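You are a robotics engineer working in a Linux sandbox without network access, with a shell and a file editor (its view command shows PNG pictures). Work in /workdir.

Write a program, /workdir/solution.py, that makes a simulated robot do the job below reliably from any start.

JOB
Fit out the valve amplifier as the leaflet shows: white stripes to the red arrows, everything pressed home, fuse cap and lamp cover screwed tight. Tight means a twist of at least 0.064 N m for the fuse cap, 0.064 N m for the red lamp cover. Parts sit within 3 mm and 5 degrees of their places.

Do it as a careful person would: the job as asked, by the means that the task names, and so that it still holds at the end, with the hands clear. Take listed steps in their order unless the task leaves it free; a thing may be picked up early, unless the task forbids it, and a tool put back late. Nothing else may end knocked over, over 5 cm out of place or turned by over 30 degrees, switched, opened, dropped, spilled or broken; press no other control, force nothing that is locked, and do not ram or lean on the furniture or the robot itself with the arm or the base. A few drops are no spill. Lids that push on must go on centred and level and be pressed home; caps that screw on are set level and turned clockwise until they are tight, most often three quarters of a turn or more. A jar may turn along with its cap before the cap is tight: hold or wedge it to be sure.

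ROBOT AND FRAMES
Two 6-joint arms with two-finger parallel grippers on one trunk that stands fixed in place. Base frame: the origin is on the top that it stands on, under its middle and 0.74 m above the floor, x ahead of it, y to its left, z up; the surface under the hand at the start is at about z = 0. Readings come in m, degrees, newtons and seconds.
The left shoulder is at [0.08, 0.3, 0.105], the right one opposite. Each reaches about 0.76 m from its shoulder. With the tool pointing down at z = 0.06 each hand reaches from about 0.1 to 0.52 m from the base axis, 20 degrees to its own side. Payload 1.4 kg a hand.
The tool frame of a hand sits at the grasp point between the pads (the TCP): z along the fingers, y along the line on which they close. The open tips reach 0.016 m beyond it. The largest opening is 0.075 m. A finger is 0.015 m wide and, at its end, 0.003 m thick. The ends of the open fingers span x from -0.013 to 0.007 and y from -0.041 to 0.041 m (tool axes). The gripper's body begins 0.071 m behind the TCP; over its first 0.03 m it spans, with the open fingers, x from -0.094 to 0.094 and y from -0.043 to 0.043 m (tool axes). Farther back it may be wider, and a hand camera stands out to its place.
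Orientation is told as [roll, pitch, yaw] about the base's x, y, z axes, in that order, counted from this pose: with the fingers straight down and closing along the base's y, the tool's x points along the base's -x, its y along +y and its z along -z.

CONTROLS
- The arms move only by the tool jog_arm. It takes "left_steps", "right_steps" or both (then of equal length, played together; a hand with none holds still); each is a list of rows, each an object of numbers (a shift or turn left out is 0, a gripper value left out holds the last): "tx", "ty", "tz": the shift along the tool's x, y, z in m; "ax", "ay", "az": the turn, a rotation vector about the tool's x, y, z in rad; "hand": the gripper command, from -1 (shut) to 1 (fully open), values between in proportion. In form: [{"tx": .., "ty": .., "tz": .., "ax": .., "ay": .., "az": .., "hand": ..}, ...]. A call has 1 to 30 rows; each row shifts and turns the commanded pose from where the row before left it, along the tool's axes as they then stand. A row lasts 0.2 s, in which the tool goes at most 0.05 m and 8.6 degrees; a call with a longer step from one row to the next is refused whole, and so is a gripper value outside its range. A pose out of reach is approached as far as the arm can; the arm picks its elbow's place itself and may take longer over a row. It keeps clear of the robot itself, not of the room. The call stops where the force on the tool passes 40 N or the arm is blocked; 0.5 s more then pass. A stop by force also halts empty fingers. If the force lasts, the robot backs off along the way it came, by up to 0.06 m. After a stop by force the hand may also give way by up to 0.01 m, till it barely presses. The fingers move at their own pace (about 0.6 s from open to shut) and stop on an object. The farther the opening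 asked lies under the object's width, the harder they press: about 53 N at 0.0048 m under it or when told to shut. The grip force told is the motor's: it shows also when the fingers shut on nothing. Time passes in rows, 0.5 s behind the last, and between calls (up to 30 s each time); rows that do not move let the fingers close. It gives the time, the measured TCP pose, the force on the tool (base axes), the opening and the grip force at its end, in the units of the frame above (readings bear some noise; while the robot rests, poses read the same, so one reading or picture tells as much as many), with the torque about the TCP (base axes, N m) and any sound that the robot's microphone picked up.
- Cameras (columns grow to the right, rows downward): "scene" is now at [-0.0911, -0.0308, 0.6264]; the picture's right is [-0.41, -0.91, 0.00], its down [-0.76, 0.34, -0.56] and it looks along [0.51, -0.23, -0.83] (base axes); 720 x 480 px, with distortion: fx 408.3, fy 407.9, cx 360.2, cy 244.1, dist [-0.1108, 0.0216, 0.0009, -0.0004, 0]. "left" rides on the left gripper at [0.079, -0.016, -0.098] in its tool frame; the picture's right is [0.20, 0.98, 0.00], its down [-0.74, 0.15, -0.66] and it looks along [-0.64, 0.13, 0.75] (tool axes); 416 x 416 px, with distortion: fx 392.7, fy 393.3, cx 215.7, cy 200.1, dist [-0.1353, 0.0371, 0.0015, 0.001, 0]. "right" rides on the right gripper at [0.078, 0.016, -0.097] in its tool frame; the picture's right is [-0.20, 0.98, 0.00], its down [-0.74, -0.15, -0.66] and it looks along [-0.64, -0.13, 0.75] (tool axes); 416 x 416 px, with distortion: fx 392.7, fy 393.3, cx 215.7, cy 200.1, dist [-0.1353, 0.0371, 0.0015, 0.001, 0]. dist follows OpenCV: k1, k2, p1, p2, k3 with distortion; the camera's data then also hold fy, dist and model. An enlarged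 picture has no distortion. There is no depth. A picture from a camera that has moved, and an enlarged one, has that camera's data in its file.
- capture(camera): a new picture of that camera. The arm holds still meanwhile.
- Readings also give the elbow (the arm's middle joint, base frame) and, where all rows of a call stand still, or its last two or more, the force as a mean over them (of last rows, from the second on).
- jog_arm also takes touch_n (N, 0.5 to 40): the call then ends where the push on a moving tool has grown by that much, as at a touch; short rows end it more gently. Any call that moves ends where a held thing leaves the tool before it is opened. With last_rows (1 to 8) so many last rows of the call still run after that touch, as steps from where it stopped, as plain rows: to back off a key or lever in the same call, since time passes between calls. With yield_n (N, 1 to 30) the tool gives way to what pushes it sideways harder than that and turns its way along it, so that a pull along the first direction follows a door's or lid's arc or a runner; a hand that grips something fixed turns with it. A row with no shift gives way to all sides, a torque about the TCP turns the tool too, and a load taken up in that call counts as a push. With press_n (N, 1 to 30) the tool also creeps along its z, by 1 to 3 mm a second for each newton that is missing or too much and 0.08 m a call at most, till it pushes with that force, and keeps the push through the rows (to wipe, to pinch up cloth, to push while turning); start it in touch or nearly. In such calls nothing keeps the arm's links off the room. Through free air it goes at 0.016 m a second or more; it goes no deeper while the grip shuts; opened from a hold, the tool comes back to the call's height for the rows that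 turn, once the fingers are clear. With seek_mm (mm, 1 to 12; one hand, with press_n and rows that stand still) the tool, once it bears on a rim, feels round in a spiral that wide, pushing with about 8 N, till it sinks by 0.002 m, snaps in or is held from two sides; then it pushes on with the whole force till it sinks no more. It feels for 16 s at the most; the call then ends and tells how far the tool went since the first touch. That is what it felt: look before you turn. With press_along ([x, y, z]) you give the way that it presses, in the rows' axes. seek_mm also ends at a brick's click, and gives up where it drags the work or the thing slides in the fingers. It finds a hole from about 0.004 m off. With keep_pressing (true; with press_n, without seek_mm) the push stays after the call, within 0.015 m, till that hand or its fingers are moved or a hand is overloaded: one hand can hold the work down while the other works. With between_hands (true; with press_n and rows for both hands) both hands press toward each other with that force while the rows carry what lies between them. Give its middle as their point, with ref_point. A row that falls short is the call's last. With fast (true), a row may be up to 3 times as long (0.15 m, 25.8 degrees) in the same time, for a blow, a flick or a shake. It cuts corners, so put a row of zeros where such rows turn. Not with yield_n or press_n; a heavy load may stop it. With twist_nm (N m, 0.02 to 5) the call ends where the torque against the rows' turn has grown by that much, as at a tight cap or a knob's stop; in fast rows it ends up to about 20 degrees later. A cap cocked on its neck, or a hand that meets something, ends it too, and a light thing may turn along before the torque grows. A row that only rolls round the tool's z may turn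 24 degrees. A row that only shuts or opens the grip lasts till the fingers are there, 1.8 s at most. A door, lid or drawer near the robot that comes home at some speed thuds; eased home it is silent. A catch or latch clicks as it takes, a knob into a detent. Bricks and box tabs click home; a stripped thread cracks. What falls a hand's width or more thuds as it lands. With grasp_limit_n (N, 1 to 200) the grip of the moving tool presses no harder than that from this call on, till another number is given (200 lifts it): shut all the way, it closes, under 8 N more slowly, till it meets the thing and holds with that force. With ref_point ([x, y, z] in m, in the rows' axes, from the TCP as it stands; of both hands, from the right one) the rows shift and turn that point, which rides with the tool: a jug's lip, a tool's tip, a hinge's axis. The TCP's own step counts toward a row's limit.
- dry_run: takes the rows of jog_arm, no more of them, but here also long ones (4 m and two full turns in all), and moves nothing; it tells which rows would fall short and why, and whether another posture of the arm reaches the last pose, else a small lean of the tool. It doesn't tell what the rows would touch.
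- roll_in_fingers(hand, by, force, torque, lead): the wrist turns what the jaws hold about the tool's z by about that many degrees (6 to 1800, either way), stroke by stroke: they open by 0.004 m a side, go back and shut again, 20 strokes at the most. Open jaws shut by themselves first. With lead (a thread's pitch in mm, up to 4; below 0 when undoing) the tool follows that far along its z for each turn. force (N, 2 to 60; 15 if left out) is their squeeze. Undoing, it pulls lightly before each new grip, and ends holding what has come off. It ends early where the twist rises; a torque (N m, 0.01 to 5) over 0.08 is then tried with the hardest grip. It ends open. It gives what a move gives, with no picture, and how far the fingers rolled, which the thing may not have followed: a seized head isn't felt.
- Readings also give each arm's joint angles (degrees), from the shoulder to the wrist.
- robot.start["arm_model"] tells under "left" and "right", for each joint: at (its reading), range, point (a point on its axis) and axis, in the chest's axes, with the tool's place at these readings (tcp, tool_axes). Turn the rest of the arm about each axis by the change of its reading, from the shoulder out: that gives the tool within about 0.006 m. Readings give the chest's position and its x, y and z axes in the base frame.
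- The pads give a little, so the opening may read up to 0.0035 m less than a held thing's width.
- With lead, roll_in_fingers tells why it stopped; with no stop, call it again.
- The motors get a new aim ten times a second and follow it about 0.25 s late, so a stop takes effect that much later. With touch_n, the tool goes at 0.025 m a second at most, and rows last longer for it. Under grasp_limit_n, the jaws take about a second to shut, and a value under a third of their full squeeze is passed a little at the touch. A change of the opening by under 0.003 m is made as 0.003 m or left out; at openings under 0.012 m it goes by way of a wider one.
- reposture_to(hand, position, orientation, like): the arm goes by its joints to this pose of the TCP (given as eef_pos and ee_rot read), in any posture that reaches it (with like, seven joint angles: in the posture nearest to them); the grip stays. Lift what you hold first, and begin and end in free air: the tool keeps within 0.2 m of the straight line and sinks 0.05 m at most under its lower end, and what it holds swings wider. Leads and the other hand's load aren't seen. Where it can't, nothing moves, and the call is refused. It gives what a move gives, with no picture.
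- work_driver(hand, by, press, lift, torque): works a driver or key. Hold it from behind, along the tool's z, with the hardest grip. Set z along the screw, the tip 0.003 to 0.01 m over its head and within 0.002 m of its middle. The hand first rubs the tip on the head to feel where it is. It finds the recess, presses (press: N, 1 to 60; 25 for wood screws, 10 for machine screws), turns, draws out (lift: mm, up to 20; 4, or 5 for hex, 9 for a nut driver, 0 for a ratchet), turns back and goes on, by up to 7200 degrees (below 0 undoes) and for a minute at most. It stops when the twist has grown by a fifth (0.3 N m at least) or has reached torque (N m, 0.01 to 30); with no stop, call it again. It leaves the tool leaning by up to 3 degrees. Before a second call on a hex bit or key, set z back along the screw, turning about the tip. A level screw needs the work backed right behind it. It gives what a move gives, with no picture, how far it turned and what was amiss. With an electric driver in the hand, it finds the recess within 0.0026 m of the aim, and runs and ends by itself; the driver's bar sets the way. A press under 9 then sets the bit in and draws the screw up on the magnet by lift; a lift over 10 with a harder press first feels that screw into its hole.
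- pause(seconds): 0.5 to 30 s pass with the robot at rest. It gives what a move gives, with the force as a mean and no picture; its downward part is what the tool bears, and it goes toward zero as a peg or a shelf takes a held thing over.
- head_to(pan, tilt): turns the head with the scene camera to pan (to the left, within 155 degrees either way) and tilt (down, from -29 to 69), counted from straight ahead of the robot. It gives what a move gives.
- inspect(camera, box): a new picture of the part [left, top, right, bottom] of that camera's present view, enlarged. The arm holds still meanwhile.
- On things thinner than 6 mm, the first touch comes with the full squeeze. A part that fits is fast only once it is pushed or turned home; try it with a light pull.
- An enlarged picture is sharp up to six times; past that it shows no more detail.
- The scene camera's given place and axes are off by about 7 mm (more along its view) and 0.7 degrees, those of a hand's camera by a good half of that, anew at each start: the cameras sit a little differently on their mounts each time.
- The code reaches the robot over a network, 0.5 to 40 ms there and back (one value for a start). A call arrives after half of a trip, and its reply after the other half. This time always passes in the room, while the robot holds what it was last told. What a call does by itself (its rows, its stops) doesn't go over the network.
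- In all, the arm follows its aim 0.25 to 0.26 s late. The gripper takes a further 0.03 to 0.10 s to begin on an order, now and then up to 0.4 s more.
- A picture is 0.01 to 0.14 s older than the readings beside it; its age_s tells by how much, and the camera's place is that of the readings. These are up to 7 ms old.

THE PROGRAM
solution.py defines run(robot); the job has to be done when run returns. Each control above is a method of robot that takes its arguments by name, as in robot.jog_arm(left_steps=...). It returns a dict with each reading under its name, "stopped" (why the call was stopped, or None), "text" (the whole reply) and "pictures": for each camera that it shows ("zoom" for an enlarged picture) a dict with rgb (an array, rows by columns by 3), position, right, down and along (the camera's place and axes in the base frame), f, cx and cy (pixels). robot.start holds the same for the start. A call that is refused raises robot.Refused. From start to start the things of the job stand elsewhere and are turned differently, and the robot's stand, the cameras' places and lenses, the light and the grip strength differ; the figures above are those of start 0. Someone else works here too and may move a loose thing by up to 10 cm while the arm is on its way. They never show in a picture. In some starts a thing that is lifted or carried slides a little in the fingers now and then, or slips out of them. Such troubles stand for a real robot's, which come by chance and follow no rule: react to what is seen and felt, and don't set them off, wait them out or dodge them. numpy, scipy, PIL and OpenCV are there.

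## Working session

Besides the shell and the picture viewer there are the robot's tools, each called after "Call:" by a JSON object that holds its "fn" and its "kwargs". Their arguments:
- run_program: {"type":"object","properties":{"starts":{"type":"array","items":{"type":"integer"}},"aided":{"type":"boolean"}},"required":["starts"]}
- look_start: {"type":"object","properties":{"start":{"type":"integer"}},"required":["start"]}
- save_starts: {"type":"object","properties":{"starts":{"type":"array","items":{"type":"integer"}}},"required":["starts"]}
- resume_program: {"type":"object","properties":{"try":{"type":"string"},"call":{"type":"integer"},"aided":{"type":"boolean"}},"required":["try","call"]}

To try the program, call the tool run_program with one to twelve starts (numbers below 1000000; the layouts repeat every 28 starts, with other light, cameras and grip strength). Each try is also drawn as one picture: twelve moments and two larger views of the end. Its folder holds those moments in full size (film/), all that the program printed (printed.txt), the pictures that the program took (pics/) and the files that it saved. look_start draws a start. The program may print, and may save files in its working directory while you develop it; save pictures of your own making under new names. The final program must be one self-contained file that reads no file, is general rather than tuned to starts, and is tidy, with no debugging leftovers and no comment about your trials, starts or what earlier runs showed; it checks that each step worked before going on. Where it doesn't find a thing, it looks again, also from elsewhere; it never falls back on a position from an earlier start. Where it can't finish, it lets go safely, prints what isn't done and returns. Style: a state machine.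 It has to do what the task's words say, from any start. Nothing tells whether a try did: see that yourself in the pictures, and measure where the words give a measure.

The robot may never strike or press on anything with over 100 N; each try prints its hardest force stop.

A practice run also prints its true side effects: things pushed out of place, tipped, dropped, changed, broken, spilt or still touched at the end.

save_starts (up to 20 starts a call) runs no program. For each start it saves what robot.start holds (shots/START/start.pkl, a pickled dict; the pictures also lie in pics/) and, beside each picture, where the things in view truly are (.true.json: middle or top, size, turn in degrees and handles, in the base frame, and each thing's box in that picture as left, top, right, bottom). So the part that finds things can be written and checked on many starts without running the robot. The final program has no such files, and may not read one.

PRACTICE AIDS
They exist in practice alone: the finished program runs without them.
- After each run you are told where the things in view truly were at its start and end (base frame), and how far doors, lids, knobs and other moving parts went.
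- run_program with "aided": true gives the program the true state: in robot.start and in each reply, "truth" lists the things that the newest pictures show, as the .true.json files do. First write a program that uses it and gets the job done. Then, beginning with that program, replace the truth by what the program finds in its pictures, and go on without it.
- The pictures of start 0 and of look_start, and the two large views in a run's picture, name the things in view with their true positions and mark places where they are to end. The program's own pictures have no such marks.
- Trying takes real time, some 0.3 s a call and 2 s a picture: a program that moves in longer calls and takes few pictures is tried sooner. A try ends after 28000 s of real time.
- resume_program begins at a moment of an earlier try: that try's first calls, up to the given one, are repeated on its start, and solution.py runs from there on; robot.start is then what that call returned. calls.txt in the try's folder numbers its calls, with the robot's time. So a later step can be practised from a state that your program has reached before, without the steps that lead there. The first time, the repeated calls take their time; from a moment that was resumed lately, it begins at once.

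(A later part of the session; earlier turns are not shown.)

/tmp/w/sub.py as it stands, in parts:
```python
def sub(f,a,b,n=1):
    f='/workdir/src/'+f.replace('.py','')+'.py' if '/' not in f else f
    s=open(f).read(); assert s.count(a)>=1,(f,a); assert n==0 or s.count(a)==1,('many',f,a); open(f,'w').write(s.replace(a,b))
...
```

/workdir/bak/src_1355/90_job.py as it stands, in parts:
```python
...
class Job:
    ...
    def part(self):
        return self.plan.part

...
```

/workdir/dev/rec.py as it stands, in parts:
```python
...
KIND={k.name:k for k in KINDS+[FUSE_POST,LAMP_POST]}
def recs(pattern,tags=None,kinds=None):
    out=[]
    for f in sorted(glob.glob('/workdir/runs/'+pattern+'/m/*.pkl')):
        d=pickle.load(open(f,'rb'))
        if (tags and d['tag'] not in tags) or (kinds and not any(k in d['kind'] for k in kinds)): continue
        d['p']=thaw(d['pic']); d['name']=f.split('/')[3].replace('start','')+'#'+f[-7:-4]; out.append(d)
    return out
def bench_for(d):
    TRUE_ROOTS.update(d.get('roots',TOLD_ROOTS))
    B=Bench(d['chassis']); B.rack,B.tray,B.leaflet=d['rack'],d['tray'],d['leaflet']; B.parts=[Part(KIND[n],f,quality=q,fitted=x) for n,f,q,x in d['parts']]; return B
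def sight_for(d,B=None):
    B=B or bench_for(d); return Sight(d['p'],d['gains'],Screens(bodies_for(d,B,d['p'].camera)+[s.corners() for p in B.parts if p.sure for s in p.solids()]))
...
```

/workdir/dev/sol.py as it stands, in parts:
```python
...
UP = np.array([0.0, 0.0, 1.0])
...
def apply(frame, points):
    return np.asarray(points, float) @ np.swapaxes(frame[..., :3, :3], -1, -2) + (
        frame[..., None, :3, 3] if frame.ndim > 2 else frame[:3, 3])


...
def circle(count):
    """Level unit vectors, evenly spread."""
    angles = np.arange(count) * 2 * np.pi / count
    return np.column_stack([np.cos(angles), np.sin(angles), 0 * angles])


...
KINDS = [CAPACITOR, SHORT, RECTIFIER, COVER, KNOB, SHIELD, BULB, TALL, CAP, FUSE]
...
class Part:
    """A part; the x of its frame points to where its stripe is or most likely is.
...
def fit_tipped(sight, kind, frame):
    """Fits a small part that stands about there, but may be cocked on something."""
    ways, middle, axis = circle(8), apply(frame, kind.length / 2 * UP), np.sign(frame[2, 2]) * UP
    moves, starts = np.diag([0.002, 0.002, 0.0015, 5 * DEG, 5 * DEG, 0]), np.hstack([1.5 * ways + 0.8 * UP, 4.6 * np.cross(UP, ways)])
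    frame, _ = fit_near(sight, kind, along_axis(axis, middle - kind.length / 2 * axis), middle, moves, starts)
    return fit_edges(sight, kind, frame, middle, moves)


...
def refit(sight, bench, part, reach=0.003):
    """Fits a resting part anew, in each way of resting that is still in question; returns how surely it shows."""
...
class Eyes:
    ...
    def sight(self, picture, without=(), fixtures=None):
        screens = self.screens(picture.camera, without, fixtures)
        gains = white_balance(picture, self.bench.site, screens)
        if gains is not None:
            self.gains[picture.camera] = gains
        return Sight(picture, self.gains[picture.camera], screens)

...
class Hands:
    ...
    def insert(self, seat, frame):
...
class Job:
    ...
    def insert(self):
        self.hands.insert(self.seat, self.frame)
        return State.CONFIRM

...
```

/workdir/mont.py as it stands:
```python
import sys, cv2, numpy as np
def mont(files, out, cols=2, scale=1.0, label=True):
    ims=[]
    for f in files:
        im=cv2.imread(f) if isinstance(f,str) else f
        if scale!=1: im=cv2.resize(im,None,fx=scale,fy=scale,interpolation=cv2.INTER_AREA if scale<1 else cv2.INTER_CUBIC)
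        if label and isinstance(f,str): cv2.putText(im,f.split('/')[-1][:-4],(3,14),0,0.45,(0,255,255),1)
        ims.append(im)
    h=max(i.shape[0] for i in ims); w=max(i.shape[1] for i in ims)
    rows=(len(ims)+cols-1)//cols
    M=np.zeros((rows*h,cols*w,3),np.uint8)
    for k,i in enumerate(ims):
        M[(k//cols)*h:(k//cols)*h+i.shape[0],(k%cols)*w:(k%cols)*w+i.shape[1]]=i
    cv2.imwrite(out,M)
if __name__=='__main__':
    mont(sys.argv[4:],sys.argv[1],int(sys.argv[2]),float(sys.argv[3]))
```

```bash
cd /workdir/runs; sed -n 925,1010p 047_start123/log.txt | cut -c1-200 | grep -v "cpu 0.[0-9] *$" | head -70; ls 047_start123/m | grep -E "^0?(198|199|200|201|202|203|204)"; cd /workdir; rm -f /tmp/a.png; python3 mont.py /tmp/a.png 4 0.8 $(ls runs/047_start123/m/* | grep -E "/0?(198|199|200|201|202|203|204|205)")
```

```text
2001 search cpu 0.2 ['cream knob'] unseen 494
2004    resync off [ 2.4 -4.2  0.4] moved [ 0.2 -0.5 -0.2] 0.7s
2004 search cpu 0.2 ['cream knob'] unseen 449
2006    resync off [ 3.4 -2.1 -3.2] moved [-2.  -0.5 -0.3] 0.8s
2006 search cpu 0.2 ['cream knob'] unseen 428
2013 search cpu 0.2 ['cream knob'] unseen 409
2019 search cpu 0.2 ['cream knob'] unseen 368
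2026 search cpu 0.2 ['cream knob'] unseen 358
2030    resync off [-0.2 -0.1  4.1] moved [ 0.5 -0.1  0.1] 0.7s
2030 search cpu 0.3 ['cream knob'] unseen 336
2036 search cpu 0.2 ['cream knob'] unseen 324
2041 search cpu 0.4 ['cream knob'] unseen 240
2048    resync off [3.  1.6 4.5] moved [0.2 0.5 0.2] 0.7s
2048 search cpu 0.2 ['cream knob'] unseen 196
2054 search cpu 0.3 ['cream knob'] unseen 147
2057    resync off [-4.2 -1.3 -1.4] moved [ 0.7 -1.3  0.5] 0.8s
2057 search cpu 0.2 ['cream knob'] unseen 144
2064 search cpu 0.4 ['cream knob'] unseen 109
2064 search cpu 0.1 ['cream knob'] unseen 81
2069 choose cpu 4.2 === cream knob at [ -37.6 -219.4    9.9] stands 1 may_seat 1 cost 9.9 right
2076    check #205 q 0.46 moved [ 0.7 -1.5 -0.3] stripe 0 or 1 
2084    check #206 q 0.39 moved [3.4 0.6 3.7] stripe 0 or 1 
2084 approach cpu 8.9 
2092    take w 17.4 miss [-0.5  1.5  0.5] F [-0.6 -0.9  0.9] toolz [-23.1  47.9 -84.7] lean 147
2093    inhand #207 q 0.73 reg 0 stripe 0 d [-0.4  0.9  0.1] [ 0.1 -0.1 -0. ] foot [ -26.  -229.6   52.7] 
2101    resync off [ 1.8 -3.9  5. ] moved [ 0.1 -0.3  0.1] 0.7s
2101 carry cpu 2.1 -> lay [-209.2  222.2   22. ] toolz [ -0.6   4.4 -99.9]
2101    inhand #208 q 0.63 reg 0 stripe 0 d [-0.2  0.6  0.2] [-0.1  0.  -0. ] foot [-207.3  217.6   46.6] 
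2102    inhand #209 q 0.63 reg 0 stripe 0 d [0.2 0.1 0.1] [-0.  0. -0.] foot [-209.3  220.4   41.9] 
2107 choose cpu 3.1 === cream knob at [-209.2  227.1   15.1] stands 1 may_seat 1 cost 9.3 right
2116    check #210 q 0.31 moved [0. 0. 0.] stripe 0 or 1 
2116    REFOUND #211 q 0.68 moved [-3.1 -4.9 -4.1] tilt 95
2124    check #212 q 0.88 moved [ 1.   0.3 -0.6] stripe 0 or 1 
2124    level -0.9 -> [-0.  -0.   0.4]
2124 approach cpu 2.2 
2127    take w 19.1 miss [ 0.5  0.  -0.2] F [-0.8 -0.5 -0.4] toolz [  1.3  29.9 -95.4] lean 79
2129    inhand #213 q 0.89 reg 0 stripe 0 d [-0.1 -0.1 -0. ] [-0.1 -0.5  0. ] foot [-212.4  219.1   40.6] 
2136 carry cpu 1.9 -> lay [-221.6 -348.    11.8] toolz [ 27.5  -0.5 -96.1]
2136    inhand #214 q 0.72 reg 0 stripe 0 d [ 0.   0.1 -0.5] [-0.1 -0.1  0. ] foot [-219.1 -350.    34.7] 
2140 choose cpu 1.0 === cream knob at [-230.1 -348.1   11. ] stands 0 may_seat 1 cost 3.4 right
2144    check #215 q 0.68 moved [-0.7  3.1 -0.8] stripe 0 or 1 
2150    check #216 q 0.89 moved [ 1.  -1.6 -0.4] stripe 0 or 1 
2150    level -1.3 -> [-0.  -0.   0.5]
2157    settled in 4.9 s [-0.9 -0.6  2.9]
2158    take w 17.1 miss [ 0.1 -1.   3.6] F [-5.6  0.5  6.2] toolz [ 65.4  -0.5 -75.6] lean 55
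2159    inhand #217 q 0.83 reg 0 stripe 0 d [ 0.7 -0.7 -0.6] [ 0.5 -0.4 -0. ] foot [-241.9 -348.1   34.4] 
2163    ! jog_arm heard: thud | stopped in row 11 (right hand): the held thing left the tool; the commanded pose is now the measured one
2163 TROUBLE in carry : the right arm has stopped: stopped in row 11 (right hand): the held thing left the tool; the commanded pose is now the measured one
2164    GIVE UP cream knob [-105.3 -214.8  102.7]
2172 search cpu 0.3 [] unseen 117
2172 search cpu 0.0 [] unseen 117
2172 choose cpu 1.0 === cream knob at [-158.3 -209.2    8.4] stands 1 may_seat 1 cost 0.6 right
2180    check #218 q 0.73 moved [1.5 2.6 0.5] stripe 0 or 1 
2183    check #219 q 0.81 moved [ 0.1 -0.1 -1. ] stripe 0 or 1 
2183    level -0.7 -> [-0.   0.   0.3]
2186    take w 18.0 miss [-0.9  0.5  0.4] F [-0.3 -0.8  0.7] toolz [ 12.7   3.9 -99.1] lean 8
2188    inhand #220 q 0.90 reg 0 stripe 0 d [0.  0.1 0.4] [-1.1 -0.8  0. ] foot [-161.2 -206.4   33.4] 
2193 carry cpu 0.6 -> SEAT [-63.5  -6.   59. ] toolz [ -1.3  14.7 -98.9]
2193    inhand #221 q 0.85 reg 6 stripe 0 d [ 0.2 -0.7 -0.3] [-0.3 -0.3  0. ] foot [-64.7  -6.   81. ] 
2193    holder [-63.9  -5.9  55.5] d [-0.4  0.1  0. ]
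2195    hover miss [0.1 0.1 0.5]
2200    push 4.0 foot [-65.   -5.5  59.6] F [-2.  -1.5 -1.8]
2201    slide [-0.8 -0.5  0. ] -> True foot [-64.2  -5.6  59.4] aim [-63.9  -5.9  59. ]
2202    push 9.0 foot [-65.1  -5.6  58.5] F [-1.4 -0.1  8. ]
2204    ! jog_arm heard: snap
2204    push 18.0 foot [-65.7  -5.3  57.1] F [-1.3  0.9 14.4]
2207    CONFIRM #222 cream knob q 0.89 d [ 0.1  0.6 -0.4] tilt 0.5  
2210 END real 2568 cpu 291 rss 336
198.jpg
198.pkl
199.jpg
199.pkl
200.jpg
200.pkl
201.jpg
201.pkl
202.jpg
202.pkl
203.jpg
203.pkl
204.jpg
204.pklTraceback (most recent call last):
  File "/workdir/mont.py", line 16, in <module>
    mont(sys.argv[4:],sys.argv[1],int(sys.argv[2]),float(sys.argv[3]))
    ~~~~^^^^^^^^^^^^^^^^^^^^^^^^^^^^^^^^^^^^^^^^^^^^^^^^^^^^^^^^^^^^^^
  File "/workdir/mont.py", line 6, in mont
    if scale!=1: im=cv2.resize(im,None,fx=scale,fy=scale,interpolation=cv2.INTER_AREA if scale<1 else cv2.INTER_CUBIC)
                    ~~~~~~~~~~^^^^^^^^^^^^^^^^^^^^^^^^^^^^^^^^^^^^^^^^^^^^^^^^^^^^^^^^^^^^^^^^^^^^^^^^^^^^^^^^^^^^^^^^
cv2.error: OpenCV(4.12.0) /io/opencv/modules/imgproc/src/resize.cpp:4208: error: (-215:Assertion failed) !ssize.empty() in function 'resize'
```

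View /tmp/a.png

```text
The path /tmp/a.png does not exist. Please provide a valid path.
```

```bash
cd /workdir; rm -f /tmp/a.png; python3 mont.py /tmp/a.png 4 0.8 $(ls runs/047_start123/m/*.jpg | grep -E "/0?(198|199|200|201|202|204|205|206)"); sed -n 20,52p runs/047_start123/log.txt | cut -c1-190; cat src/65_edges.py | sed -n 95,243p
```

```text
 124 grasp cpu 0.4 
 130 carry cpu 0.5 -> lay [-195.1 -347.8   17.5] toolz [-42.9  -0.  -90.3]
 130    inhand #4 q 0.82 reg 0 stripe 0 d [-0.1  0.4 -0.1] [ 0.3 -0.1 -0. ] foot [-192.3 -347.    37.5] 
 134 set_down cpu 0.3 
 134 choose cpu 4.2 === cream knob at [ -33.6 -218.7    8.5] stands 1 may_seat 0 cost 9.8 right
 141    check #5 q 0.37 moved [0. 0. 0.] stripe 0 or 1 
 141    GIVE UP cream knob [ -33.6 -218.7    8.5]
 141 TROUBLE in approach : no cream knob shows where it was expected
 141 recover cpu 0.0 
 151 search cpu 0.5 ['cream knob'] unseen 483
 155    resync off [ 7.3 -1.4 -0.1] moved [-0.5 -0.3 -0.5] 0.7s
 155 search cpu 0.7 ['cream knob'] unseen 471
 162 search cpu 0.5 ['cream knob'] unseen 451
 168 search cpu 1.0 ['cream knob'] unseen 422
 175 search cpu 0.7 ['cream knob'] unseen 361
 180 search cpu 0.5 ['cream knob'] unseen 292
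 184    resync off [2.7 0.6 5. ] moved [0.4 0.4 0. ] 0.7s
 184 search cpu 0.8 ['cream knob'] unseen 204
 192 search cpu 0.6 ['cream knob'] unseen 195
 195 search cpu 0.7 ['cream knob'] unseen 148
 195 search cpu 0.0 ['cream knob'] unseen 148
 195 choose cpu 1.2 === tall valve at [-228.1  240.9   14.5] stands 0 may_seat 1 cost 3.3 left
 201    resync off [-0.9 -1.3  5.5] moved [ 0.5 -0.7  0.6] 0.7s
 201    check #6 q 0.49 moved [-0.1  3.   0.1] stripe 0 or 1 
 208    resync off [4.3 0.  4.8] moved [0.5 0.  0.2] 0.7s
 208    check #7 q 0.35 moved [-0.9  0.2  3.1] stripe 0 or 1 
 208 approach cpu 1.3 
 211    ! jog_arm left hand out of reach, approached as far as the arm can: row 2 (row 2: the arm would meet the robot's body; short by 0.009 m and 0.0 degrees)
 211      rows [[89, -35, 154, 29, 106, 25]]
 212 TROUBLE in grasp : a pose is out of the left arm's reach
 213    GET CLEAR [19.2] -> [32.7]
 215 recover cpu 0.0 
 215 search cpu 0.0 ['cream knob'] unseen 146
    fine, chance = max(0.00015 / scale, 0.6), np.random.default_rng(0)

    def moved(offsets):
        return pose(place=pivot) @ from_step(offsets @ moves) @ pose(place=-pivot) @ frame

    for doubt in (1.0, 0.15):
        now = moved(total)
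        local, runs = CONTOURS[kind].edges(apply(inverse(now), sight.eye), max(kind.radius / MM / 14, 0.4))
        points = apply(now, local)
        shows = sight.sees(points)
        if shows.sum() < 20:
            return frame, 0.0
        points, runs = points[shows], runs[shows] @ now[:3, :3].T
        pixels = picture.project(points)
        normals = unit(picture.project(points + 1e-4 * runs) - pixels)[:, ::-1] * (1, -1)
        shifts = moves[:, None, :3] + np.cross(moves[:, None, 3:], points - pivot)
        effects = np.sum((picture.project(points + 0.01 * shifts) - pixels) * normals, -1) / 0.01
        spread = doubt * np.percentile(np.linalg.norm(effects, axis=0), 80)
        places, clear = edges_across(sight, pixels, normals, 2.5 * spread + 3 * fine)
        offsets = doubt * chance.normal(size=(int(50 * doubt), len(moves))) * np.linspace(0, 1.5, int(50 * doubt))[:, None]
        for width in np.geomspace(max(0.4 * spread, 1.5 * fine), fine, 10):
            votes = clear * np.exp(-0.5 * ((places - (offsets @ effects)[..., None]) / width) ** 2)
            weights = votes / (votes.sum(-1, keepdims=True) + 0.2) * 25 / len(points) / width ** 2
            normal = np.einsum("mn,in,jn->mij", weights.sum(-1), effects, effects) + np.eye(len(moves))
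            offsets = np.linalg.solve(normal, ((weights * places).sum(-1) @ effects.T - total)[..., None])[..., 0]
        met = votes.max(-1).mean(1)
        best = np.argmax(met - 0.005 * np.sum((offsets + total) ** 2, 1))
        total = total + offsets[best]
    return moved(total), float(met[best]) * min(shows.mean() / 0.3, 1)


def fit_near(sight, kind, frame, pivot, moves, starts, judge=lambda *fit: fit):
    """The best fit from the frame itself and from some starts, which are given as multiples of the moves."""
    fits = []
    for offsets in [np.zeros(len(moves)), *starts]:
        step = offsets @ moves
        start = pose(place=pivot) @ from_step(step) @ pose(place=-pivot) @ frame
        fitted, met = judge(*fit_edges(sight, kind, start, pivot + step[:3], moves))
        fits.append((met - 0.03 * offsets.any(), fitted, met))
    return max(fits, key=lambda fit: fit[0])[1:]


def fit_tipped(sight, kind, frame):
    """Fits a small part that stands about there, but may be cocked on something."""
    ways, middle, axis = circle(8), apply(frame, kind.length / 2 * UP), np.sign(frame[2, 2]) * UP
    moves, starts = np.diag([0.002, 0.002, 0.0015, 5 * DEG, 5 * DEG, 0]), np.hstack([1.5 * ways + 0.8 * UP, 4.6 * np.cross(UP, ways)])
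    frame, _ = fit_near(sight, kind, along_axis(axis, middle - kind.length / 2 * axis), middle, moves, starts)
    return fit_edges(sight, kind, frame, middle, moves)


def end_on(sight, part, reach):
    """The moves that show if a camera looks along a long part from close by, which are mostly those across its view; else None."""
    ray = unit(part.middle - sight.eye)
    if part.kind.length > 0.05 and abs(ray @ part.frame[:3, 2]) > END_ON and sight.picture.scale_at(part.middle) < 0.0005:
        return np.array([reach, reach, 0.4 * reach, 1 * DEG, 1 * DEG, 0])[:, None] * np.kron(np.eye(2), along_axis(ray, ray)[:3, :3].T)
    return None


def base_share(sight, kind, frame):
    """How much a valve's base has its own colour, as far as it is in view."""
    if not kind.stripe:
        return 1.0
    points = apply(frame, np.linspace(*kind.stripe, 4)[:, None, None] * MM * UP + 0.0143 * circle(24))
    shows = sight.sees(points) & (circle(24) @ frame[:3, :3].T @ unit(sight.eye - points.mean((0, 1))) > 0.4)
    shares = sight.share(sight.picture.project(points), COLOURS.index(kind.look[3][2]))
    return (shares[shows].sum() + 3) / (shows.sum() + 3)


def refit(sight, bench, part, reach=0.003):
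    """Fits a resting part anew, in each way of resting that is still in question; returns how surely it shows."""
    kind, fits = FUSE_IN_STAND if part.in_stand else part.kind, []
    across = end_on(sight, part, reach) if part.examined else None
    starts = [bench.rested(part, way) for way in ((1,) if part.oriented or part.stands or across is not None else (1, -1))]
    if kind in STANDERS and not part.handled and not part.stands or part.is_tipped and not part.seat:
        starts.append(bench.stood(kind, part.middle))
    for foot, axis in starts:
        start, stands = along_axis(axis, foot), abs(axis[2]) > 0.8
        moves = np.diag([reach, reach, 0.0015, 1 * DEG, 1 * DEG, 0 if stands else reach / kind.length]) if across is None else across
        frame, met = fit_near(sight, kind, start, part.middle, moves, 1.8 * circle(4) @ np.eye(3, 6))
        if (part.examined or stands > part.stands) and met < part.kind.least:
            wider = fit_near(sight, kind, start, part.middle, moves, 3.6 * circle(10) @ np.eye(3, 6))[0]
            wider, better = fit_edges(sight, kind, wider, part.middle, moves)
            frame, met = (wider, better) if better > met + 0.03 else (frame, met)
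        if stands and kind.length < 0.03 and sight.picture.camera != "scene" and 0.2 < met < kind.least + 0.1:
            tipped, better = fit_tipped(sight, kind, start)
            frame, met = (tipped, better) if better > max(met + 0.15, kind.least + 0.1) else (frame, met)
        met *= 1 if part.examined else min(base_share(sight, kind, frame) / 0.3, 1)
        fits.append((met + 0.05 * stands, met, frame))
    fits.sort(key=lambda fit: -fit[0])
    _, met, frame = fits[0]
    if met > DOUBTFUL * part.kind.least:
        part.move_to(frame[:3, 3], frame[:3, 2])
        part.oriented |= met > part.kind.least and (len(fits) > 1 and met - fits[1][1] > 0.12 or part.stands)
        study(sight, part)
    return met


def seek_near(sight, bench, part, reach=0.003):
    """The same; but a loose part that shows poorly so is sought round there in all ways of resting."""
    met = refit(sight, bench, part, reach)
    if met < part.kind.least + 0.05 and not part.seat:
        for other in find_parts([sight], bench.without(part), [part.kind]):
            if np.linalg.norm(other.middle - part.middle) < 0.04 and other.quality > max(met + 0.1, part.kind.least):
                part.frame, part.oriented, part.stripe_seen, part.no_stripe = other.frame, other.oriented, other.stripe_seen, other.no_stripe
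                return other.quality
    return met


def pinched(kind, grip):
    """How a part sits in the tool's frame once the pads have centred it and squared it up, and the height at which they hold it."""
    foot, axis = grip[:3, 3], grip[:3, 2].copy()
    crosswise = abs(axis[1]) < 0.6
    height = np.clip((np.array([0, 0, TIP_Z - 0.005]) - foot) @ axis, 0, kind.length) if crosswise else kind.length / 2
    pinch = (foot + height * axis) * (1, 0, 1)
    axis = unit(axis * (1, not crosswise, 1))
    return along_axis(axis, pinch - height * axis, grip[:3, 0]), height


def fit_held(sight, part, tool):
    """Fits a part between the fingers: as it was, as it has slid down, or anywhere near; returns the share of its edges that are met."""
    kind, squared = part.kind, pinched(part.kind, inverse(tool) @ part.frame)
    pinch, least, skew = apply(tool @ squared[0], squared[1] * UP), DOUBTFUL * kind.least, 4 * DEG if kind.length > 0.05 else 10 * DEG
    pads, across = tool[:3, 1], abs(unit(part.middle - sight.eye) @ part.frame[:3, 2]) > END_ON
    down = unit(pads * pads[2] - UP)
    ways = np.kron(np.eye(2), [np.cross(pads, down), pads, down])
    still = np.array([0.0008, 0.0004, 0.0008, 0.7 * DEG, 1 * DEG, 0.7 * DEG])[:, None] * ways
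    slid = np.array([0.0012, 0.0005, 0.003, 1.5 * DEG, 2 * DEG, 1.5 * DEG])[:, None] * ways
    loose = np.array([0.003, 0.0005, 0.003, 1.5 * DEG, 5 * DEG, 1.5 * DEG])[:, None] * ways
    if across:
        still[3::2] = slid[3::2] = loose[3::2] = 0
        still[:3, :3] -= 0.7 * np.outer(still[:3, :3] @ part.frame[:3, 2], part.frame[:3, 2])

    def likely(frame, met):
        grip = inverse(tool) @ frame
        square, height = pinched(kind, grip)
        off = np.linalg.norm(apply(grip, height * UP) - apply(square, height * UP)) > 0.003 or grip[:3, 2] @ square[:3, 2] < np.cos(skew)
        return (part.frame, min(met, 0.6 * kind.least)) if off else (frame, met)

    frame, met = likely(*fit_edges(sight, kind, part.frame, pinch, still))
    lower, near = np.outer((1.5, 3), np.eye(6)[2]), 1.8 * np.vstack([np.eye(6)[::2], -np.eye(6)[::2]])
    far = np.array([(x, 0, z, 0, turn, 0) for x, z, turn in itertools.product((-3, 0, 3), (-3, 0, 3), (-4, 0, 4))])
    for moves, starts, gain in ((slid, lower, 0.05), (loose, near, 0.12), (loose, far, 0.05)):
        if starts is not far or met < least:
            other, better = fit_near(sight, kind, tool @ squared[0], pinch, moves, starts, likely)
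            if better > max(met + gain + 0.1 * across, least):
                frame, met = other, better
    if met > least:
        part.move_to(frame[:3, 3], frame[:3, 2])
    return met
```

View /tmp/a.png

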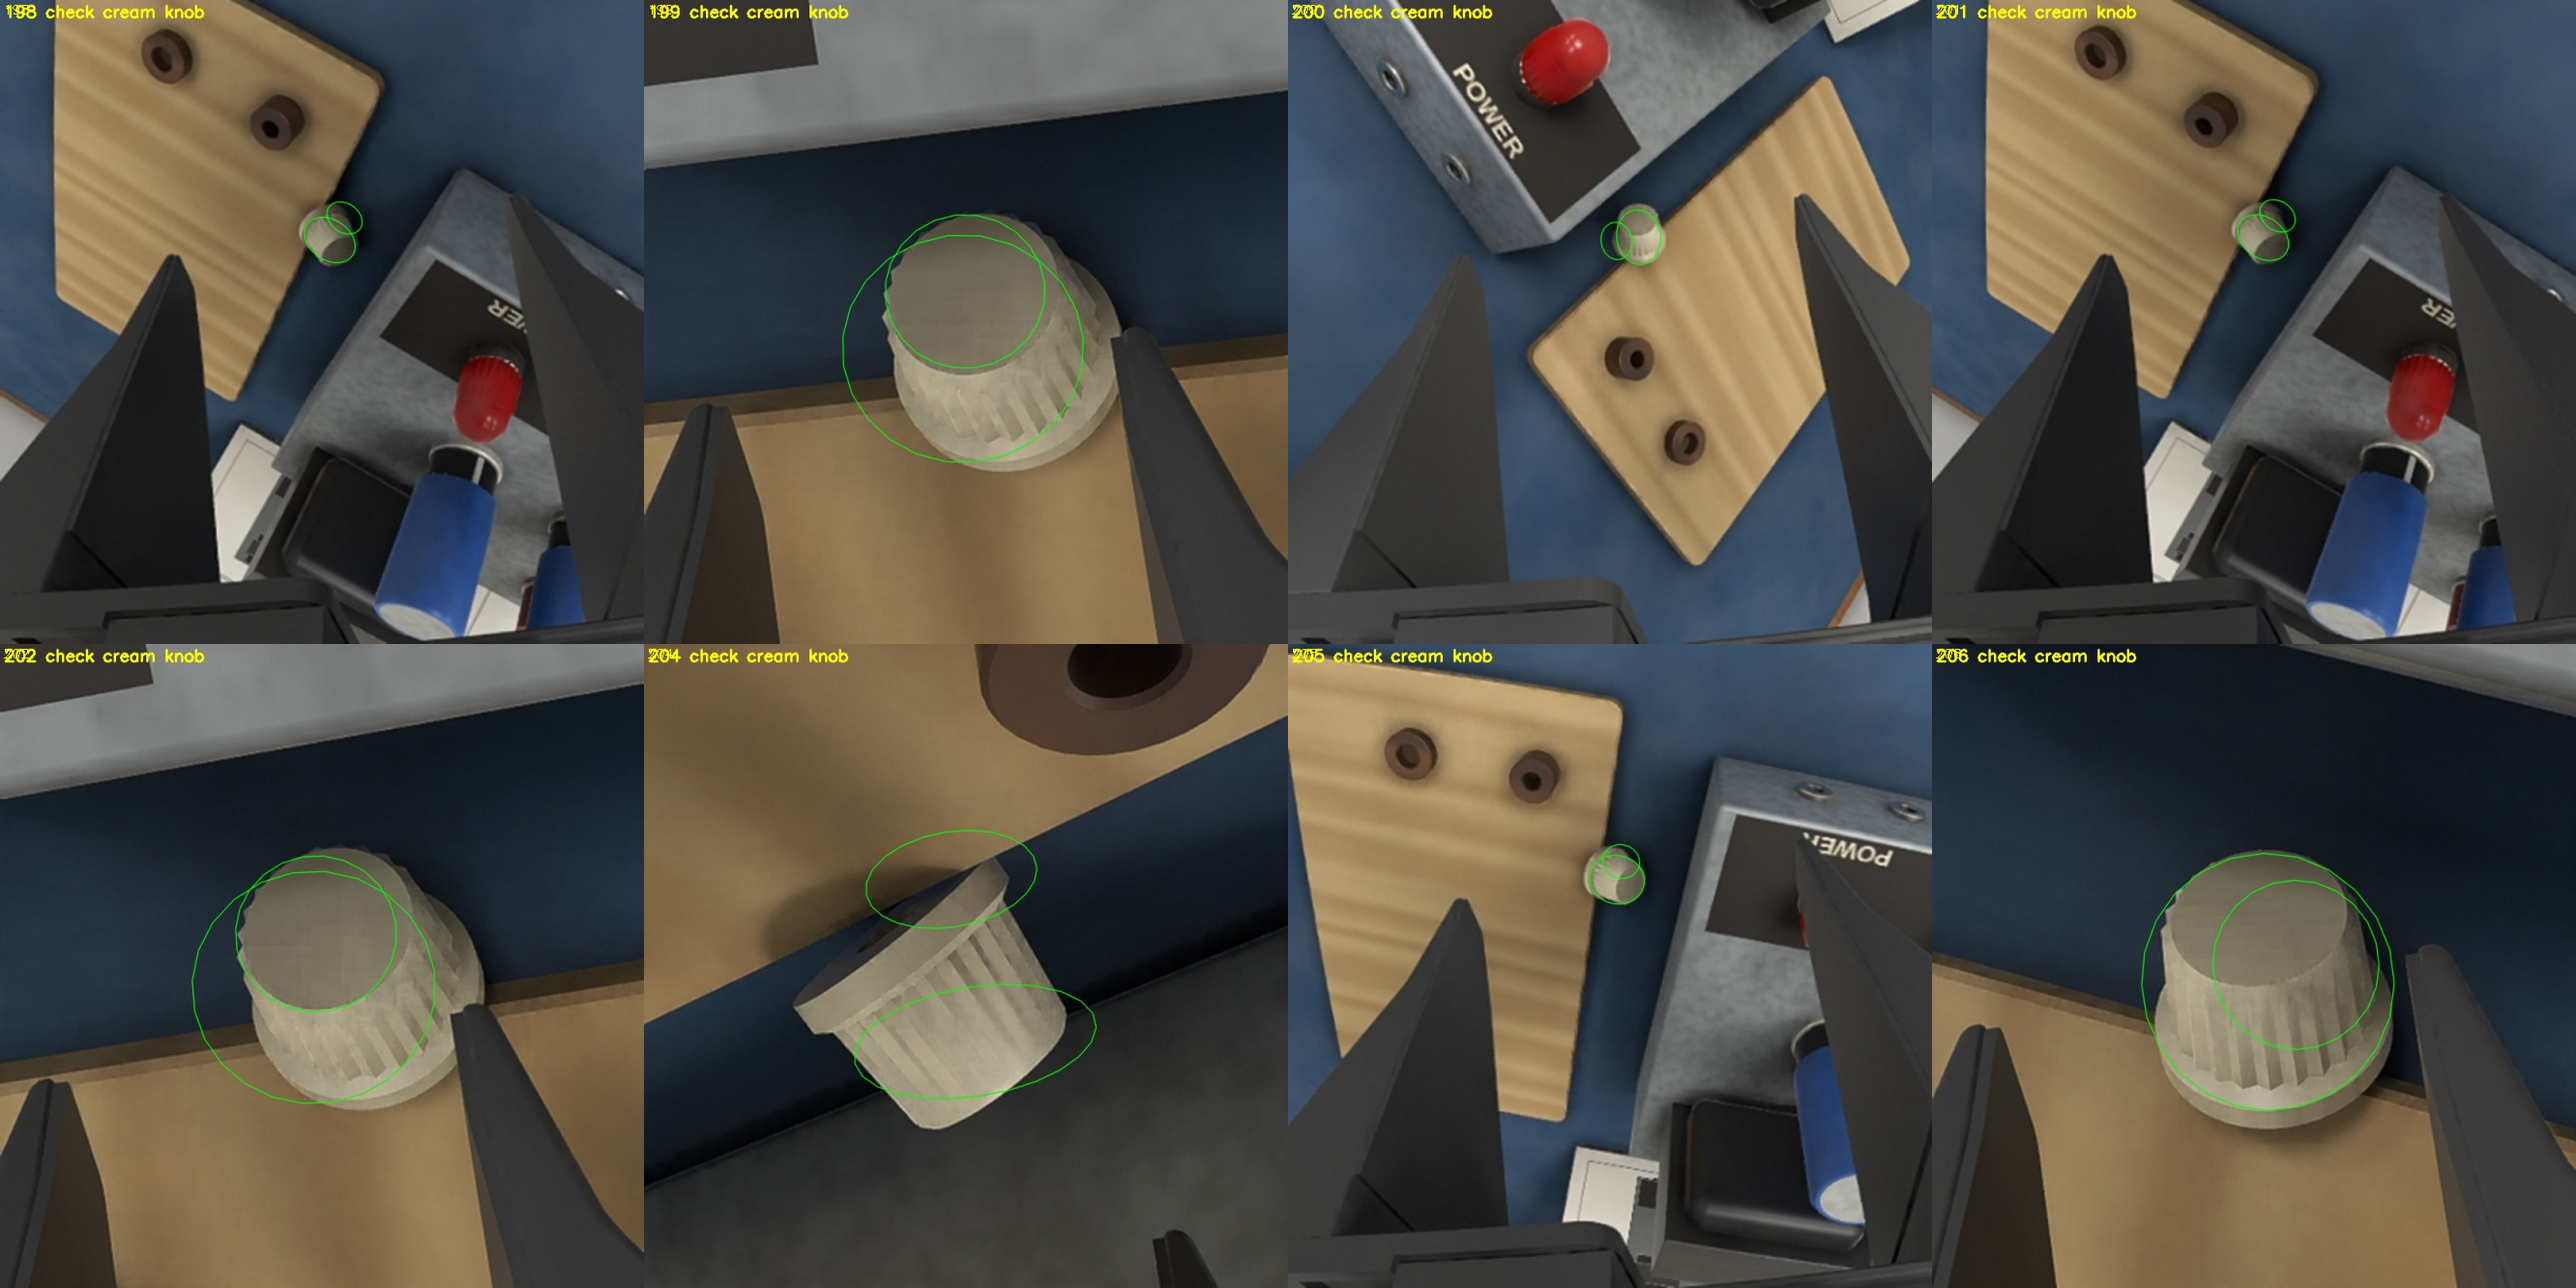

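```bash
cd /workdir; cat dev/rec.py; grep -n "fit_tipped" dev/wrap.py src/*.py; grep -n "def is_tipped" -A6 src/50_parts.py; grep -n "def rested" -A22 src/50_parts.py; grep -n "def move_to" -A10 src/50_parts.py; cat /tmp/w/sub.py
```

```text
from data import *
KIND={k.name:k for k in KINDS+[FUSE_POST,LAMP_POST]}
def recs(pattern,tags=None,kinds=None):
    out=[]
    for f in sorted(glob.glob('/workdir/runs/'+pattern+'/m/*.pkl')):
        d=pickle.load(open(f,'rb'))
        if (tags and d['tag'] not in tags) or (kinds and not any(k in d['kind'] for k in kinds)): continue
        d['p']=thaw(d['pic']); d['name']=f.split('/')[3].replace('start','')+'#'+f[-7:-4]; out.append(d)
    return out
def bench_for(d):
    TRUE_ROOTS.update(d.get('roots',TOLD_ROOTS))
    B=Bench(d['chassis']); B.rack,B.tray,B.leaflet=d['rack'],d['tray'],d['leaflet']; B.parts=[Part(KIND[n],f,quality=q,fitted=x) for n,f,q,x in d['parts']]; return B
def sight_for(d,B=None):
    B=B or bench_for(d); return Sight(d['p'],d['gains'],Screens(bodies_for(d,B,d['p'].camera)+[s.corners() for p in B.parts if p.sure for s in p.solids()]))
def unroll(p,frame,zr,half,res=.00008):
    """picture resampled on the plane through the axis that faces the camera"""
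    F=along_axis(frame[:3,2],frame[:3,3],p.frame[:3,3]-frame[:3,3])
    z,y=np.meshgrid(np.arange(*zr,res),np.arange(-half,half,res))
    return np.ascontiguousarray(sample(p.rgb,p.project(apply(F,np.stack([0*y,y,z],-1))))[...,::-1])
def overlay(d,kind,frame,s,size=460,text=''):
    p=d['p']; loc,_=CONTOURS[kind].edges(apply(inverse(frame),p.frame[:3,3]),max(kind.radius/MM/14,.4)); P=apply(frame,loc); ok=s.sees(P); px=p.project(P[ok] if ok.any() else P)
    c=(px.min(0)+px.max(0))/2; k=size/(np.ptp(px,axis=0).max()*1.15+10); M=np.array([[k,0,size/2-k*c[0]],[0,k,size/2-k*c[1]]])
    im=cv2.warpAffine(p.rgb[...,::-1].copy(),M,(size,size),flags=cv2.INTER_CUBIC); im=(255*(im/255)**.75).astype(np.uint8)
    for x in (px-c)*k+size/2: cv2.circle(im,tuple(np.round(x*16).astype(int)),12,(0,255,0),-1,cv2.LINE_AA,4)
    cv2.putText(im,d['name']+' '+text,(3,14),0,.45,(0,255,255)); return im
def shape_of(d):
    k=KIND[d['kind']]; return FUSE_IN_STAND if k is FUSE and abs(d['frame'][2,3]-TRAY_TOP)<.003 and d['tag']!='hand' else k
dev/wrap.py:108:    around(sol,'fit_tipped',tipped,lambda *a:Q.get('near'))
src/65_edges.py:137:def fit_tipped(sight, kind, frame):
src/65_edges.py:179:            tipped, better = fit_tipped(sight, kind, start)
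src/80_eyes.py:372:            tipped, better = fit_tipped(sight, part.kind, part.frame)
130:    def is_tipped(self):
131-        return self.stands and abs(self.frame[2, 2]) < np.cos(9 * DEG)
132-
133-    def move_to(self, foot, axis):
134-        """Takes a new pose and keeps the spin, unless the part is turned end for end."""
135-        if axis @ self.frame[:3, 2] > 0:
136-            self.frame = along_axis(axis, foot, self.frame[:3, 0])
318:    def rested(self, part, way=1):
319-        """The foot and axis with which a part rests that is about as it is thought to be, or else the other way round."""
320-        axis = way * part.frame[:3, 2]
321-        if part.seat or part.is_tipped:
322-            return part.frame[:3, 3], axis if part.is_tipped else UP
323-        return self.stood(part.kind, part.middle, axis[2] > 0) if part.stands else self.laid(part.kind, part.middle, heading(axis))
324-
325-    def laid(self, kind, middles, headings):
326-        """Feet and axes of a part that has come to lie at these places, maybe with one end up on the tray."""
327-        level = np.stack([np.cos(headings), np.sin(headings), 0 * headings], -1)
328-        along = np.union1d(kind.heights, np.linspace(0, kind.length, 9)) - kind.length / 2
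329-        radii = kind.radius_at(along + kind.length / 2)
330-        off = beside(self.tray, TRAY_HALF, middles[..., None, :] + along[:, None] * level[..., None, :])
331-        on_tray = np.where(off < radii, TRAY_TOP + np.sqrt(np.maximum(radii ** 2 - off ** 2, 0)), 0)
332-        ground = self.level_at(middles)[..., None]
333-        least = np.maximum(radii + ground * (ground > TRAY_TOP), on_tray)
334-        rises = np.arange(-12, 13) * DEG * (1 if kind.length > 0.03 else 0.42)
335-        middle_z = (least[..., None, :] - rises[:, None] * along).max(-1)
336-        rise = rises[np.argmin(middle_z + 1e-4 * abs(rises), -1)]
337-        axes = unit(level + rise[..., None] * UP)
338-        return middles * (1, 1, 0) + middle_z.min(-1)[..., None] * UP - axes * kind.length / 2, axes
339-
340-
133:    def move_to(self, foot, axis):
134-        """Takes a new pose and keeps the spin, unless the part is turned end for end."""
135-        if axis @ self.frame[:3, 2] > 0:
136-            self.frame = along_axis(axis, foot, self.frame[:3, 0])
137-        else:
138-            self.frame, self.stripe_seen, self.no_stripe = resting_frame(foot, axis), False, np.zeros_like(self.no_stripe)
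139-
140-    @property
141-    def sure(self):
142-        return self.handled or self.quality > self.kind.least
143-
def sub(f,a,b,n=1):
    f='/workdir/src/'+f.replace('.py','')+'.py' if '/' not in f else f
    s=open(f).read(); assert s.count(a)>=1,(f,a); assert n==0 or s.count(a)==1,('many',f,a); open(f,'w').write(s.replace(a,b))
def between(f,a,z,b):
    """replace from a up to (not including) z"""
    f='/workdir/src/'+f.replace('.py','')+'.py' if '/' not in f else f
    s=open(f).read(); assert s.count(a)==1,(f,a,s.count(a)); i=s.index(a); j=s.index(z,i+1) if z else len(s); open(f,'w').write(s[:i]+b+s[j:])
```

```bash
cd /tmp/w; sed -n 100,110p /workdir/dev/wrap.py; cat > e1.py <<'EOF'
from sub import *
sub('65_edges','''def fit_tipped(sight, kind, frame):
    """Fits a small part that stands about there, but may be cocked on something."""
    ways, middle, axis = circle(8), apply(frame, kind.length / 2 * UP), np.sign(frame[2, 2]) * UP
''','''def fit_tipped(sight, kind, frame, way=1):
    """Fits a small part that stands about there, or else the other way up, but may be cocked on something."""
    ways, middle, axis = circle(8), apply(frame, kind.length / 2 * UP), way * np.sign(frame[2, 2]) * UP
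''')
sub('65_edges','''        if stands and kind.length < 0.03 and sight.picture.camera != "scene" and 0.2 < met < kind.least + 0.1:
            tipped, better = fit_tipped(sight, kind, start)
            frame, met = (tipped, better) if better > max(met + 0.15, kind.least + 0.1) else (frame, met)
''','''        for way in (1,) if part.handled else (1, -1):
            if stands and kind.length < 0.03 and sight.picture.camera != "scene" and 0.2 < met < kind.least + 0.1:
                tipped, better = fit_tipped(sight, kind, start, way)
                frame, met = (tipped, better) if better > max(met + 0.15, kind.least + 0.1) else (frame, met)
''')
EOF
python3 e1.py; cd /workdir; cat src/*.py > dev/sol.py; cat > /tmp/w/t1.py <<'EOF'
import sys; sys.path.insert(0,'/workdir/dev')
from rec import *
import time
R=[d for pat in ('047_*','044_*') for d in recs(pat,['check'],['knob','cap','cover','bulb']) if 'capac' not in d['kind']]
print(len(R),R[0].keys())
print({k.name:k.least for k in KINDS})
n=0
for d in R:
    k=KIND[d['kind']]
    if d['q']<k.least+.1 and abs(d['frame'][2,2])>.8:
        B=bench_for(d); s=sight_for(d,B)
        t=time.time(); out=[]
        for handled in (True,False):
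            p=Part(k,d['frame'].copy()); p.examined=True; p.handled=handled
            m=refit(s,B,p); out.append('%.2f ax %s'%(m,np.round(p.frame[:3,2],2)))
        print(d['name'],d['kind'],'q %.2f'%d['q'],out,'%.1fs'%(time.time()-t))
EOF
python3 /tmp/w/t1.py
```

```text
    around(rig,'push',lambda r,s,side,point,force:L('   push',force,'foot',ch(apply(rig.tool(side),point)),'F',FO(side)))
    around(sol,'pinched',None,lambda *a:sys._getframe(2).f_code.co_name=='take' and L('   take w %.1f'%(rig.width(job.pick.side)*1000),'miss',(rig.tool(job.pick.side)-job.pick.tool)[:3,3]*1000,'F',FO(job.pick.side),'toolz',job.pick.tool[:3,2]*100,'lean %.0f'%(np.arccos(-job.pick.tool[:3,2]@job.part.frame[:3,2])/DEG)))
    around(Hands,'settle_at',lambda r,s,h,tool,*a:rig.reply['clock']-s>2.4 and L('   settled in %.1f s'%(rig.reply['clock']-s),(rig.tool(job.arms.side)-tool)[:3,3]*1000),lambda *a:rig.reply['clock'])
    around(sol,'fit_near',lambda r,s,sight,*a:Q.update(near=r,sight=sight))
    def tipped(r,s,sight,kind,frame):
        if sys._getframe(2).f_code.co_name=='find_seated':
            L('   tipped fit q %.2f tilt %.0f (plain %.2f)'%(r[1],np.arccos(abs(r[0][2,2]))/DEG,s[1])); Q['near']=r if r[1]>max(s[1]+.15,kind.least) else s
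        elif r[1]>kind.least+.1: L('   tipped loose',kind.name,'q %.2f tilt %.0f'%(r[1],np.arccos(abs(r[0][2,2]))/DEG),ch(r[0][:3,3]))
    around(sol,'fit_tipped',tipped,lambda *a:Q.get('near'))
    def confirmed(r,s,eyes,part):
        f,m=Q['near']; x=''; p=Part(part.kind,f.copy())
428 dict_keys(['roots', 'tag', 'pic', 'kind', 'frame', 'truth', 'gains', 'joints', 'width', 'chassis', 'rack', 'tray', 'leaflet', 'parts', 'prior', 'p', 'name'])
{'blue capacitor': 0.42, 'short valve': 0.42, 'rectifier valve': 0.42, 'red lamp cover': 0.55, 'cream knob': 0.55, 'valve shield': 0.5, 'pilot bulb': 0.55, 'tall valve': 0.42, 'fuse cap': 0.55, 'white fuse': 0.55}Traceback (most recent call last):
  File "/tmp/w/t1.py", line 10, in <module>
    if d['q']<k.least+.1 and abs(d['frame'][2,2])>.8:
       ~^^^^^
KeyError: 'q'
```

```bash
cd /workdir; sed -i 's/def tipped(r,s,sight,kind,frame):/def tipped(r,s,sight,kind,frame,*a):/' dev/wrap.py; cat > /tmp/w/t1.py <<'EOF'
import sys; sys.path.insert(0,'/workdir/dev')
from rec import *
import time
R=[d for pat in ('047_*','044_*') for d in recs(pat,['check'],['knob','cap','cover','bulb']) if 'capac' not in d['kind']]
for d in R:
    k=KIND[d['kind']]
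    if abs(d['frame'][2,2])>.8:
        B=bench_for(d); s=sight_for(d,B)
        t=time.time(); out=[]; ms=[]
        for handled in (True,False):
            p=Part(k,d['frame'].copy()); p.examined=True; p.handled=handled
            m=refit(s,B,p); out.append('%.2f ax %s'%(m,np.round(p.frame[:3,2],2))); ms.append(m)
            if m>k.least+.1: break
        if len(ms)>1 and (ms[0]<k.least or ms[1]!=ms[0]): print(d['name'],d['kind'],out,'%.1fs'%(time.time()-t))
EOF
python3 /tmp/w/t1.py
```

```text
047_123#005 cream knob ['0.37 ax [-0.  0. -1.]', '0.37 ax [-0.  0. -1.]'] 0.8s
047_123#198 cream knob ['0.46 ax [ 0.  0. -1.]', '0.46 ax [ 0.  0. -1.]'] 0.9s
047_123#199 cream knob ['0.37 ax [ 0.  0. -1.]', '0.88 ax [-0.1  0.7  0.7]'] 0.8s
047_123#200 cream knob ['0.36 ax [ 0.  0. -1.]', '0.36 ax [ 0.  0. -1.]'] 0.8s
047_123#201 cream knob ['0.49 ax [ 0.  0. -1.]', '0.49 ax [ 0.  0. -1.]'] 0.8s
047_123#202 cream knob ['0.35 ax [ 0.  0. -1.]', '0.35 ax [ 0.  0. -1.]'] 0.8s
047_123#203 cream knob ['0.47 ax [ 0.  0. -1.]', '0.47 ax [ 0.  0. -1.]'] 0.8s
047_123#204 cream knob ['0.25 ax [ 0.  0. -1.]', '0.25 ax [ 0.  0. -1.]'] 1.0s
047_123#205 cream knob ['0.48 ax [ 0. -0. -1.]', '0.48 ax [ 0. -0. -1.]'] 0.8s
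047_123#206 cream knob ['0.40 ax [-0. -0. -1.]', '0.40 ax [-0. -0. -1.]'] 0.8s
047_123#210 cream knob ['0.31 ax [ 0.   0.6 -0.8]', '0.31 ax [ 0.   0.6 -0.8]'] 2.0s
047_134#002 cream knob ['0.10 ax [ 0. -0.  1.]', '0.10 ax [ 0. -0.  1.]'] 0.6s
047_134#235 cream knob ['0.11 ax [ 0. -0.  1.]', '0.11 ax [ 0. -0.  1.]'] 0.2s
044_100#146 pilot bulb ['0.28 ax [-0. -0.  1.]', '0.28 ax [-0. -0.  1.]'] 1.3s
044_100#178 pilot bulb ['0.34 ax [ 0. -0.  1.]', '0.34 ax [ 0. -0.  1.]'] 1.0s
044_107#330 fuse cap ['0.01 ax [0. 0. 1.]', '0.01 ax [0. 0. 1.]'] 0.5s
044_107#331 fuse cap ['0.03 ax [0. 0. 1.]', '0.03 ax [0. 0. 1.]'] 0.4s
```

```bash
cd /workdir; grep -n "is_tipped\|\.stands\|\.rested(" src/*.py | cut -c1-210; sed -n 100,132p src/50_parts.py; grep -n "def rest_of" -A16 src/70_plan.py; grep -h "cream knob" runs/*_start{11,39,123}/log.txt | grep -E "===|GIVE" | grep -E "\[ *-[34][0-9]\.[0-9] +-2[12]" | head
```

```text
src/50_parts.py:130:    def is_tipped(self):
src/50_parts.py:131:        return self.stands and abs(self.frame[2, 2]) < np.cos(9 * DEG)
src/50_parts.py:151:        return bool(self.kind.stripe) and self.stands and abs(self.frame[2, 3] - RACK_FOOT) < 0.006
src/50_parts.py:155:        return self.kind is FUSE and self.stands and abs(self.frame[2, 3] - TRAY_TOP) < 0.003
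src/50_parts.py:321:        if part.seat or part.is_tipped:
src/50_parts.py:322:            return part.frame[:3, 3], axis if part.is_tipped else UP
src/50_parts.py:323:        return self.stood(part.kind, part.middle, axis[2] > 0) if part.stands else self.laid(part.kind, part.middle, heading(axis))
src/65_edges.py:167:    starts = [bench.rested(part, way) for way in ((1,) if part.oriented or part.stands or across is not None else (1, -1))]
src/65_edges.py:168:    if kind in STANDERS and not part.handled and not part.stands or part.is_tipped and not part.seat:
src/65_edges.py:174:        if (part.examined or stands > part.stands) and met < part.kind.least:
src/65_edges.py:188:        part.oriented |= met > part.kind.least and (len(fits) > 1 and met - fits[1][1] > 0.12 or part.stands)
src/70_plan.py:119:    if part.stands:
src/70_plan.py:353:    ways = circle(8) if part.stands else axis_turn(2, veers) @ unit(part.frame[:3, 2] * (1, 1, 0))
src/80_eyes.py:330:        foot, axis = bench.rested(part)
src/90_job.py:264:        if seen and seen.is_tipped and self.rig.latches() < 1 and seat.setbacks < MOST_SETBACKS_OF_SEAT / 3:
src/90_job.py:284:        shift = (seen.middle - part.middle) * (1, 1, 0) if seen and not seen.is_tipped else 0 * UP

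    It is fitted if it is to stay in the seat that it is in.
    """

    kind: Kind
    frame: np.ndarray
    quality: float = 0.0
    seat: "Seat" = None
    fitted: bool = False
    oriented: bool = False
    examined: bool = False
    handled: bool = False
    safe: bool = False
    setbacks: int = 0
    shunned: list = field(default_factory=list)
    stripe_seen: bool = False
    no_stripe: np.ndarray = field(default_factory=lambda: np.zeros(len(STRIPE_ANGLES), bool))

    def point(self, height):
        return self.frame[:3, 3] + np.multiply.outer(height, self.frame[:3, 2])

    @property
    def middle(self):
        return self.point(self.kind.length / 2)

    @property
    def stands(self):
        return abs(self.frame[2, 2]) > 0.8

    @property
    def is_tipped(self):
        return self.stands and abs(self.frame[2, 2]) < np.cos(9 * DEG)

117:def rest_of(part):
118-    """The rest in which a part is, and its spin there."""
119-    if part.stands:
120-        return Rest(part.frame, max(part.depth + 0.007, 0.02)), 0
121-    frame = along_axis(part.frame[:3, 2], part.frame[:3, 3])
122-    return Rest(frame), round(heading((inverse(frame) @ part.frame)[:3, 0]) / SPIN_STEP)
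123-
124-
125-def free_rests(bench, part, solids):
126-    """Places where a part can be put down: lying on the mat, standing on something flat, or in the rack."""
127-    kind, spots = part.kind, level_grid((0.1, 0.56), (-0.8, 0.7), 0.0, 0.025).reshape(-1, 3)
128-    spots = spots[on_mat(bench.site, spots, 0.08)]
129-    room = np.min([gaps(solids, spots[:, None] + height * UP, 0.0, floor=False) for height in (0.003, 0.03)], 0)
130-    reach = np.min([abs(np.linalg.norm(spots - arm_root(side) * (1, 1, 0), axis=1) - 0.3) for side in SIDES], 0)
131-    merit, rests = np.where((room > min(kind.length / 2 + 0.012, FAR - 0.001)) & (reach < 0.2), room - 0.1 * reach, -np.inf), []
132-    for _ in range(14):
133-        spot = spots[np.argmax(merit)]
  99 choose cpu 5.0 === cream knob at [ -35.6 -221.     8.6] stands 1 may_seat 0 cost 9.6 right
 134 choose cpu 4.2 === cream knob at [ -33.6 -218.7    8.5] stands 1 may_seat 0 cost 9.8 right
 141    GIVE UP cream knob [ -33.6 -218.7    8.5]
1827 choose cpu 4.5 === cream knob at [ -35.6 -221.4    8.6] stands 1 may_seat 1 cost 9.6 right
1848 choose cpu 4.7 === cream knob at [ -37.8 -220.8    8.6] stands 1 may_seat 1 cost 9.8 right
1857    GIVE UP cream knob [ -37.8 -220.8    8.6]
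1948 choose cpu 4.3 === cream knob at [ -35.6 -221.5    8.5] stands 1 may_seat 1 cost 9.6 right
1969 choose cpu 4.3 === cream knob at [ -38.2 -220.9    8.7] stands 1 may_seat 1 cost 9.8 right
2069 choose cpu 4.2 === cream knob at [ -37.6 -219.4    9.9] stands 1 may_seat 1 cost 9.9 right
```

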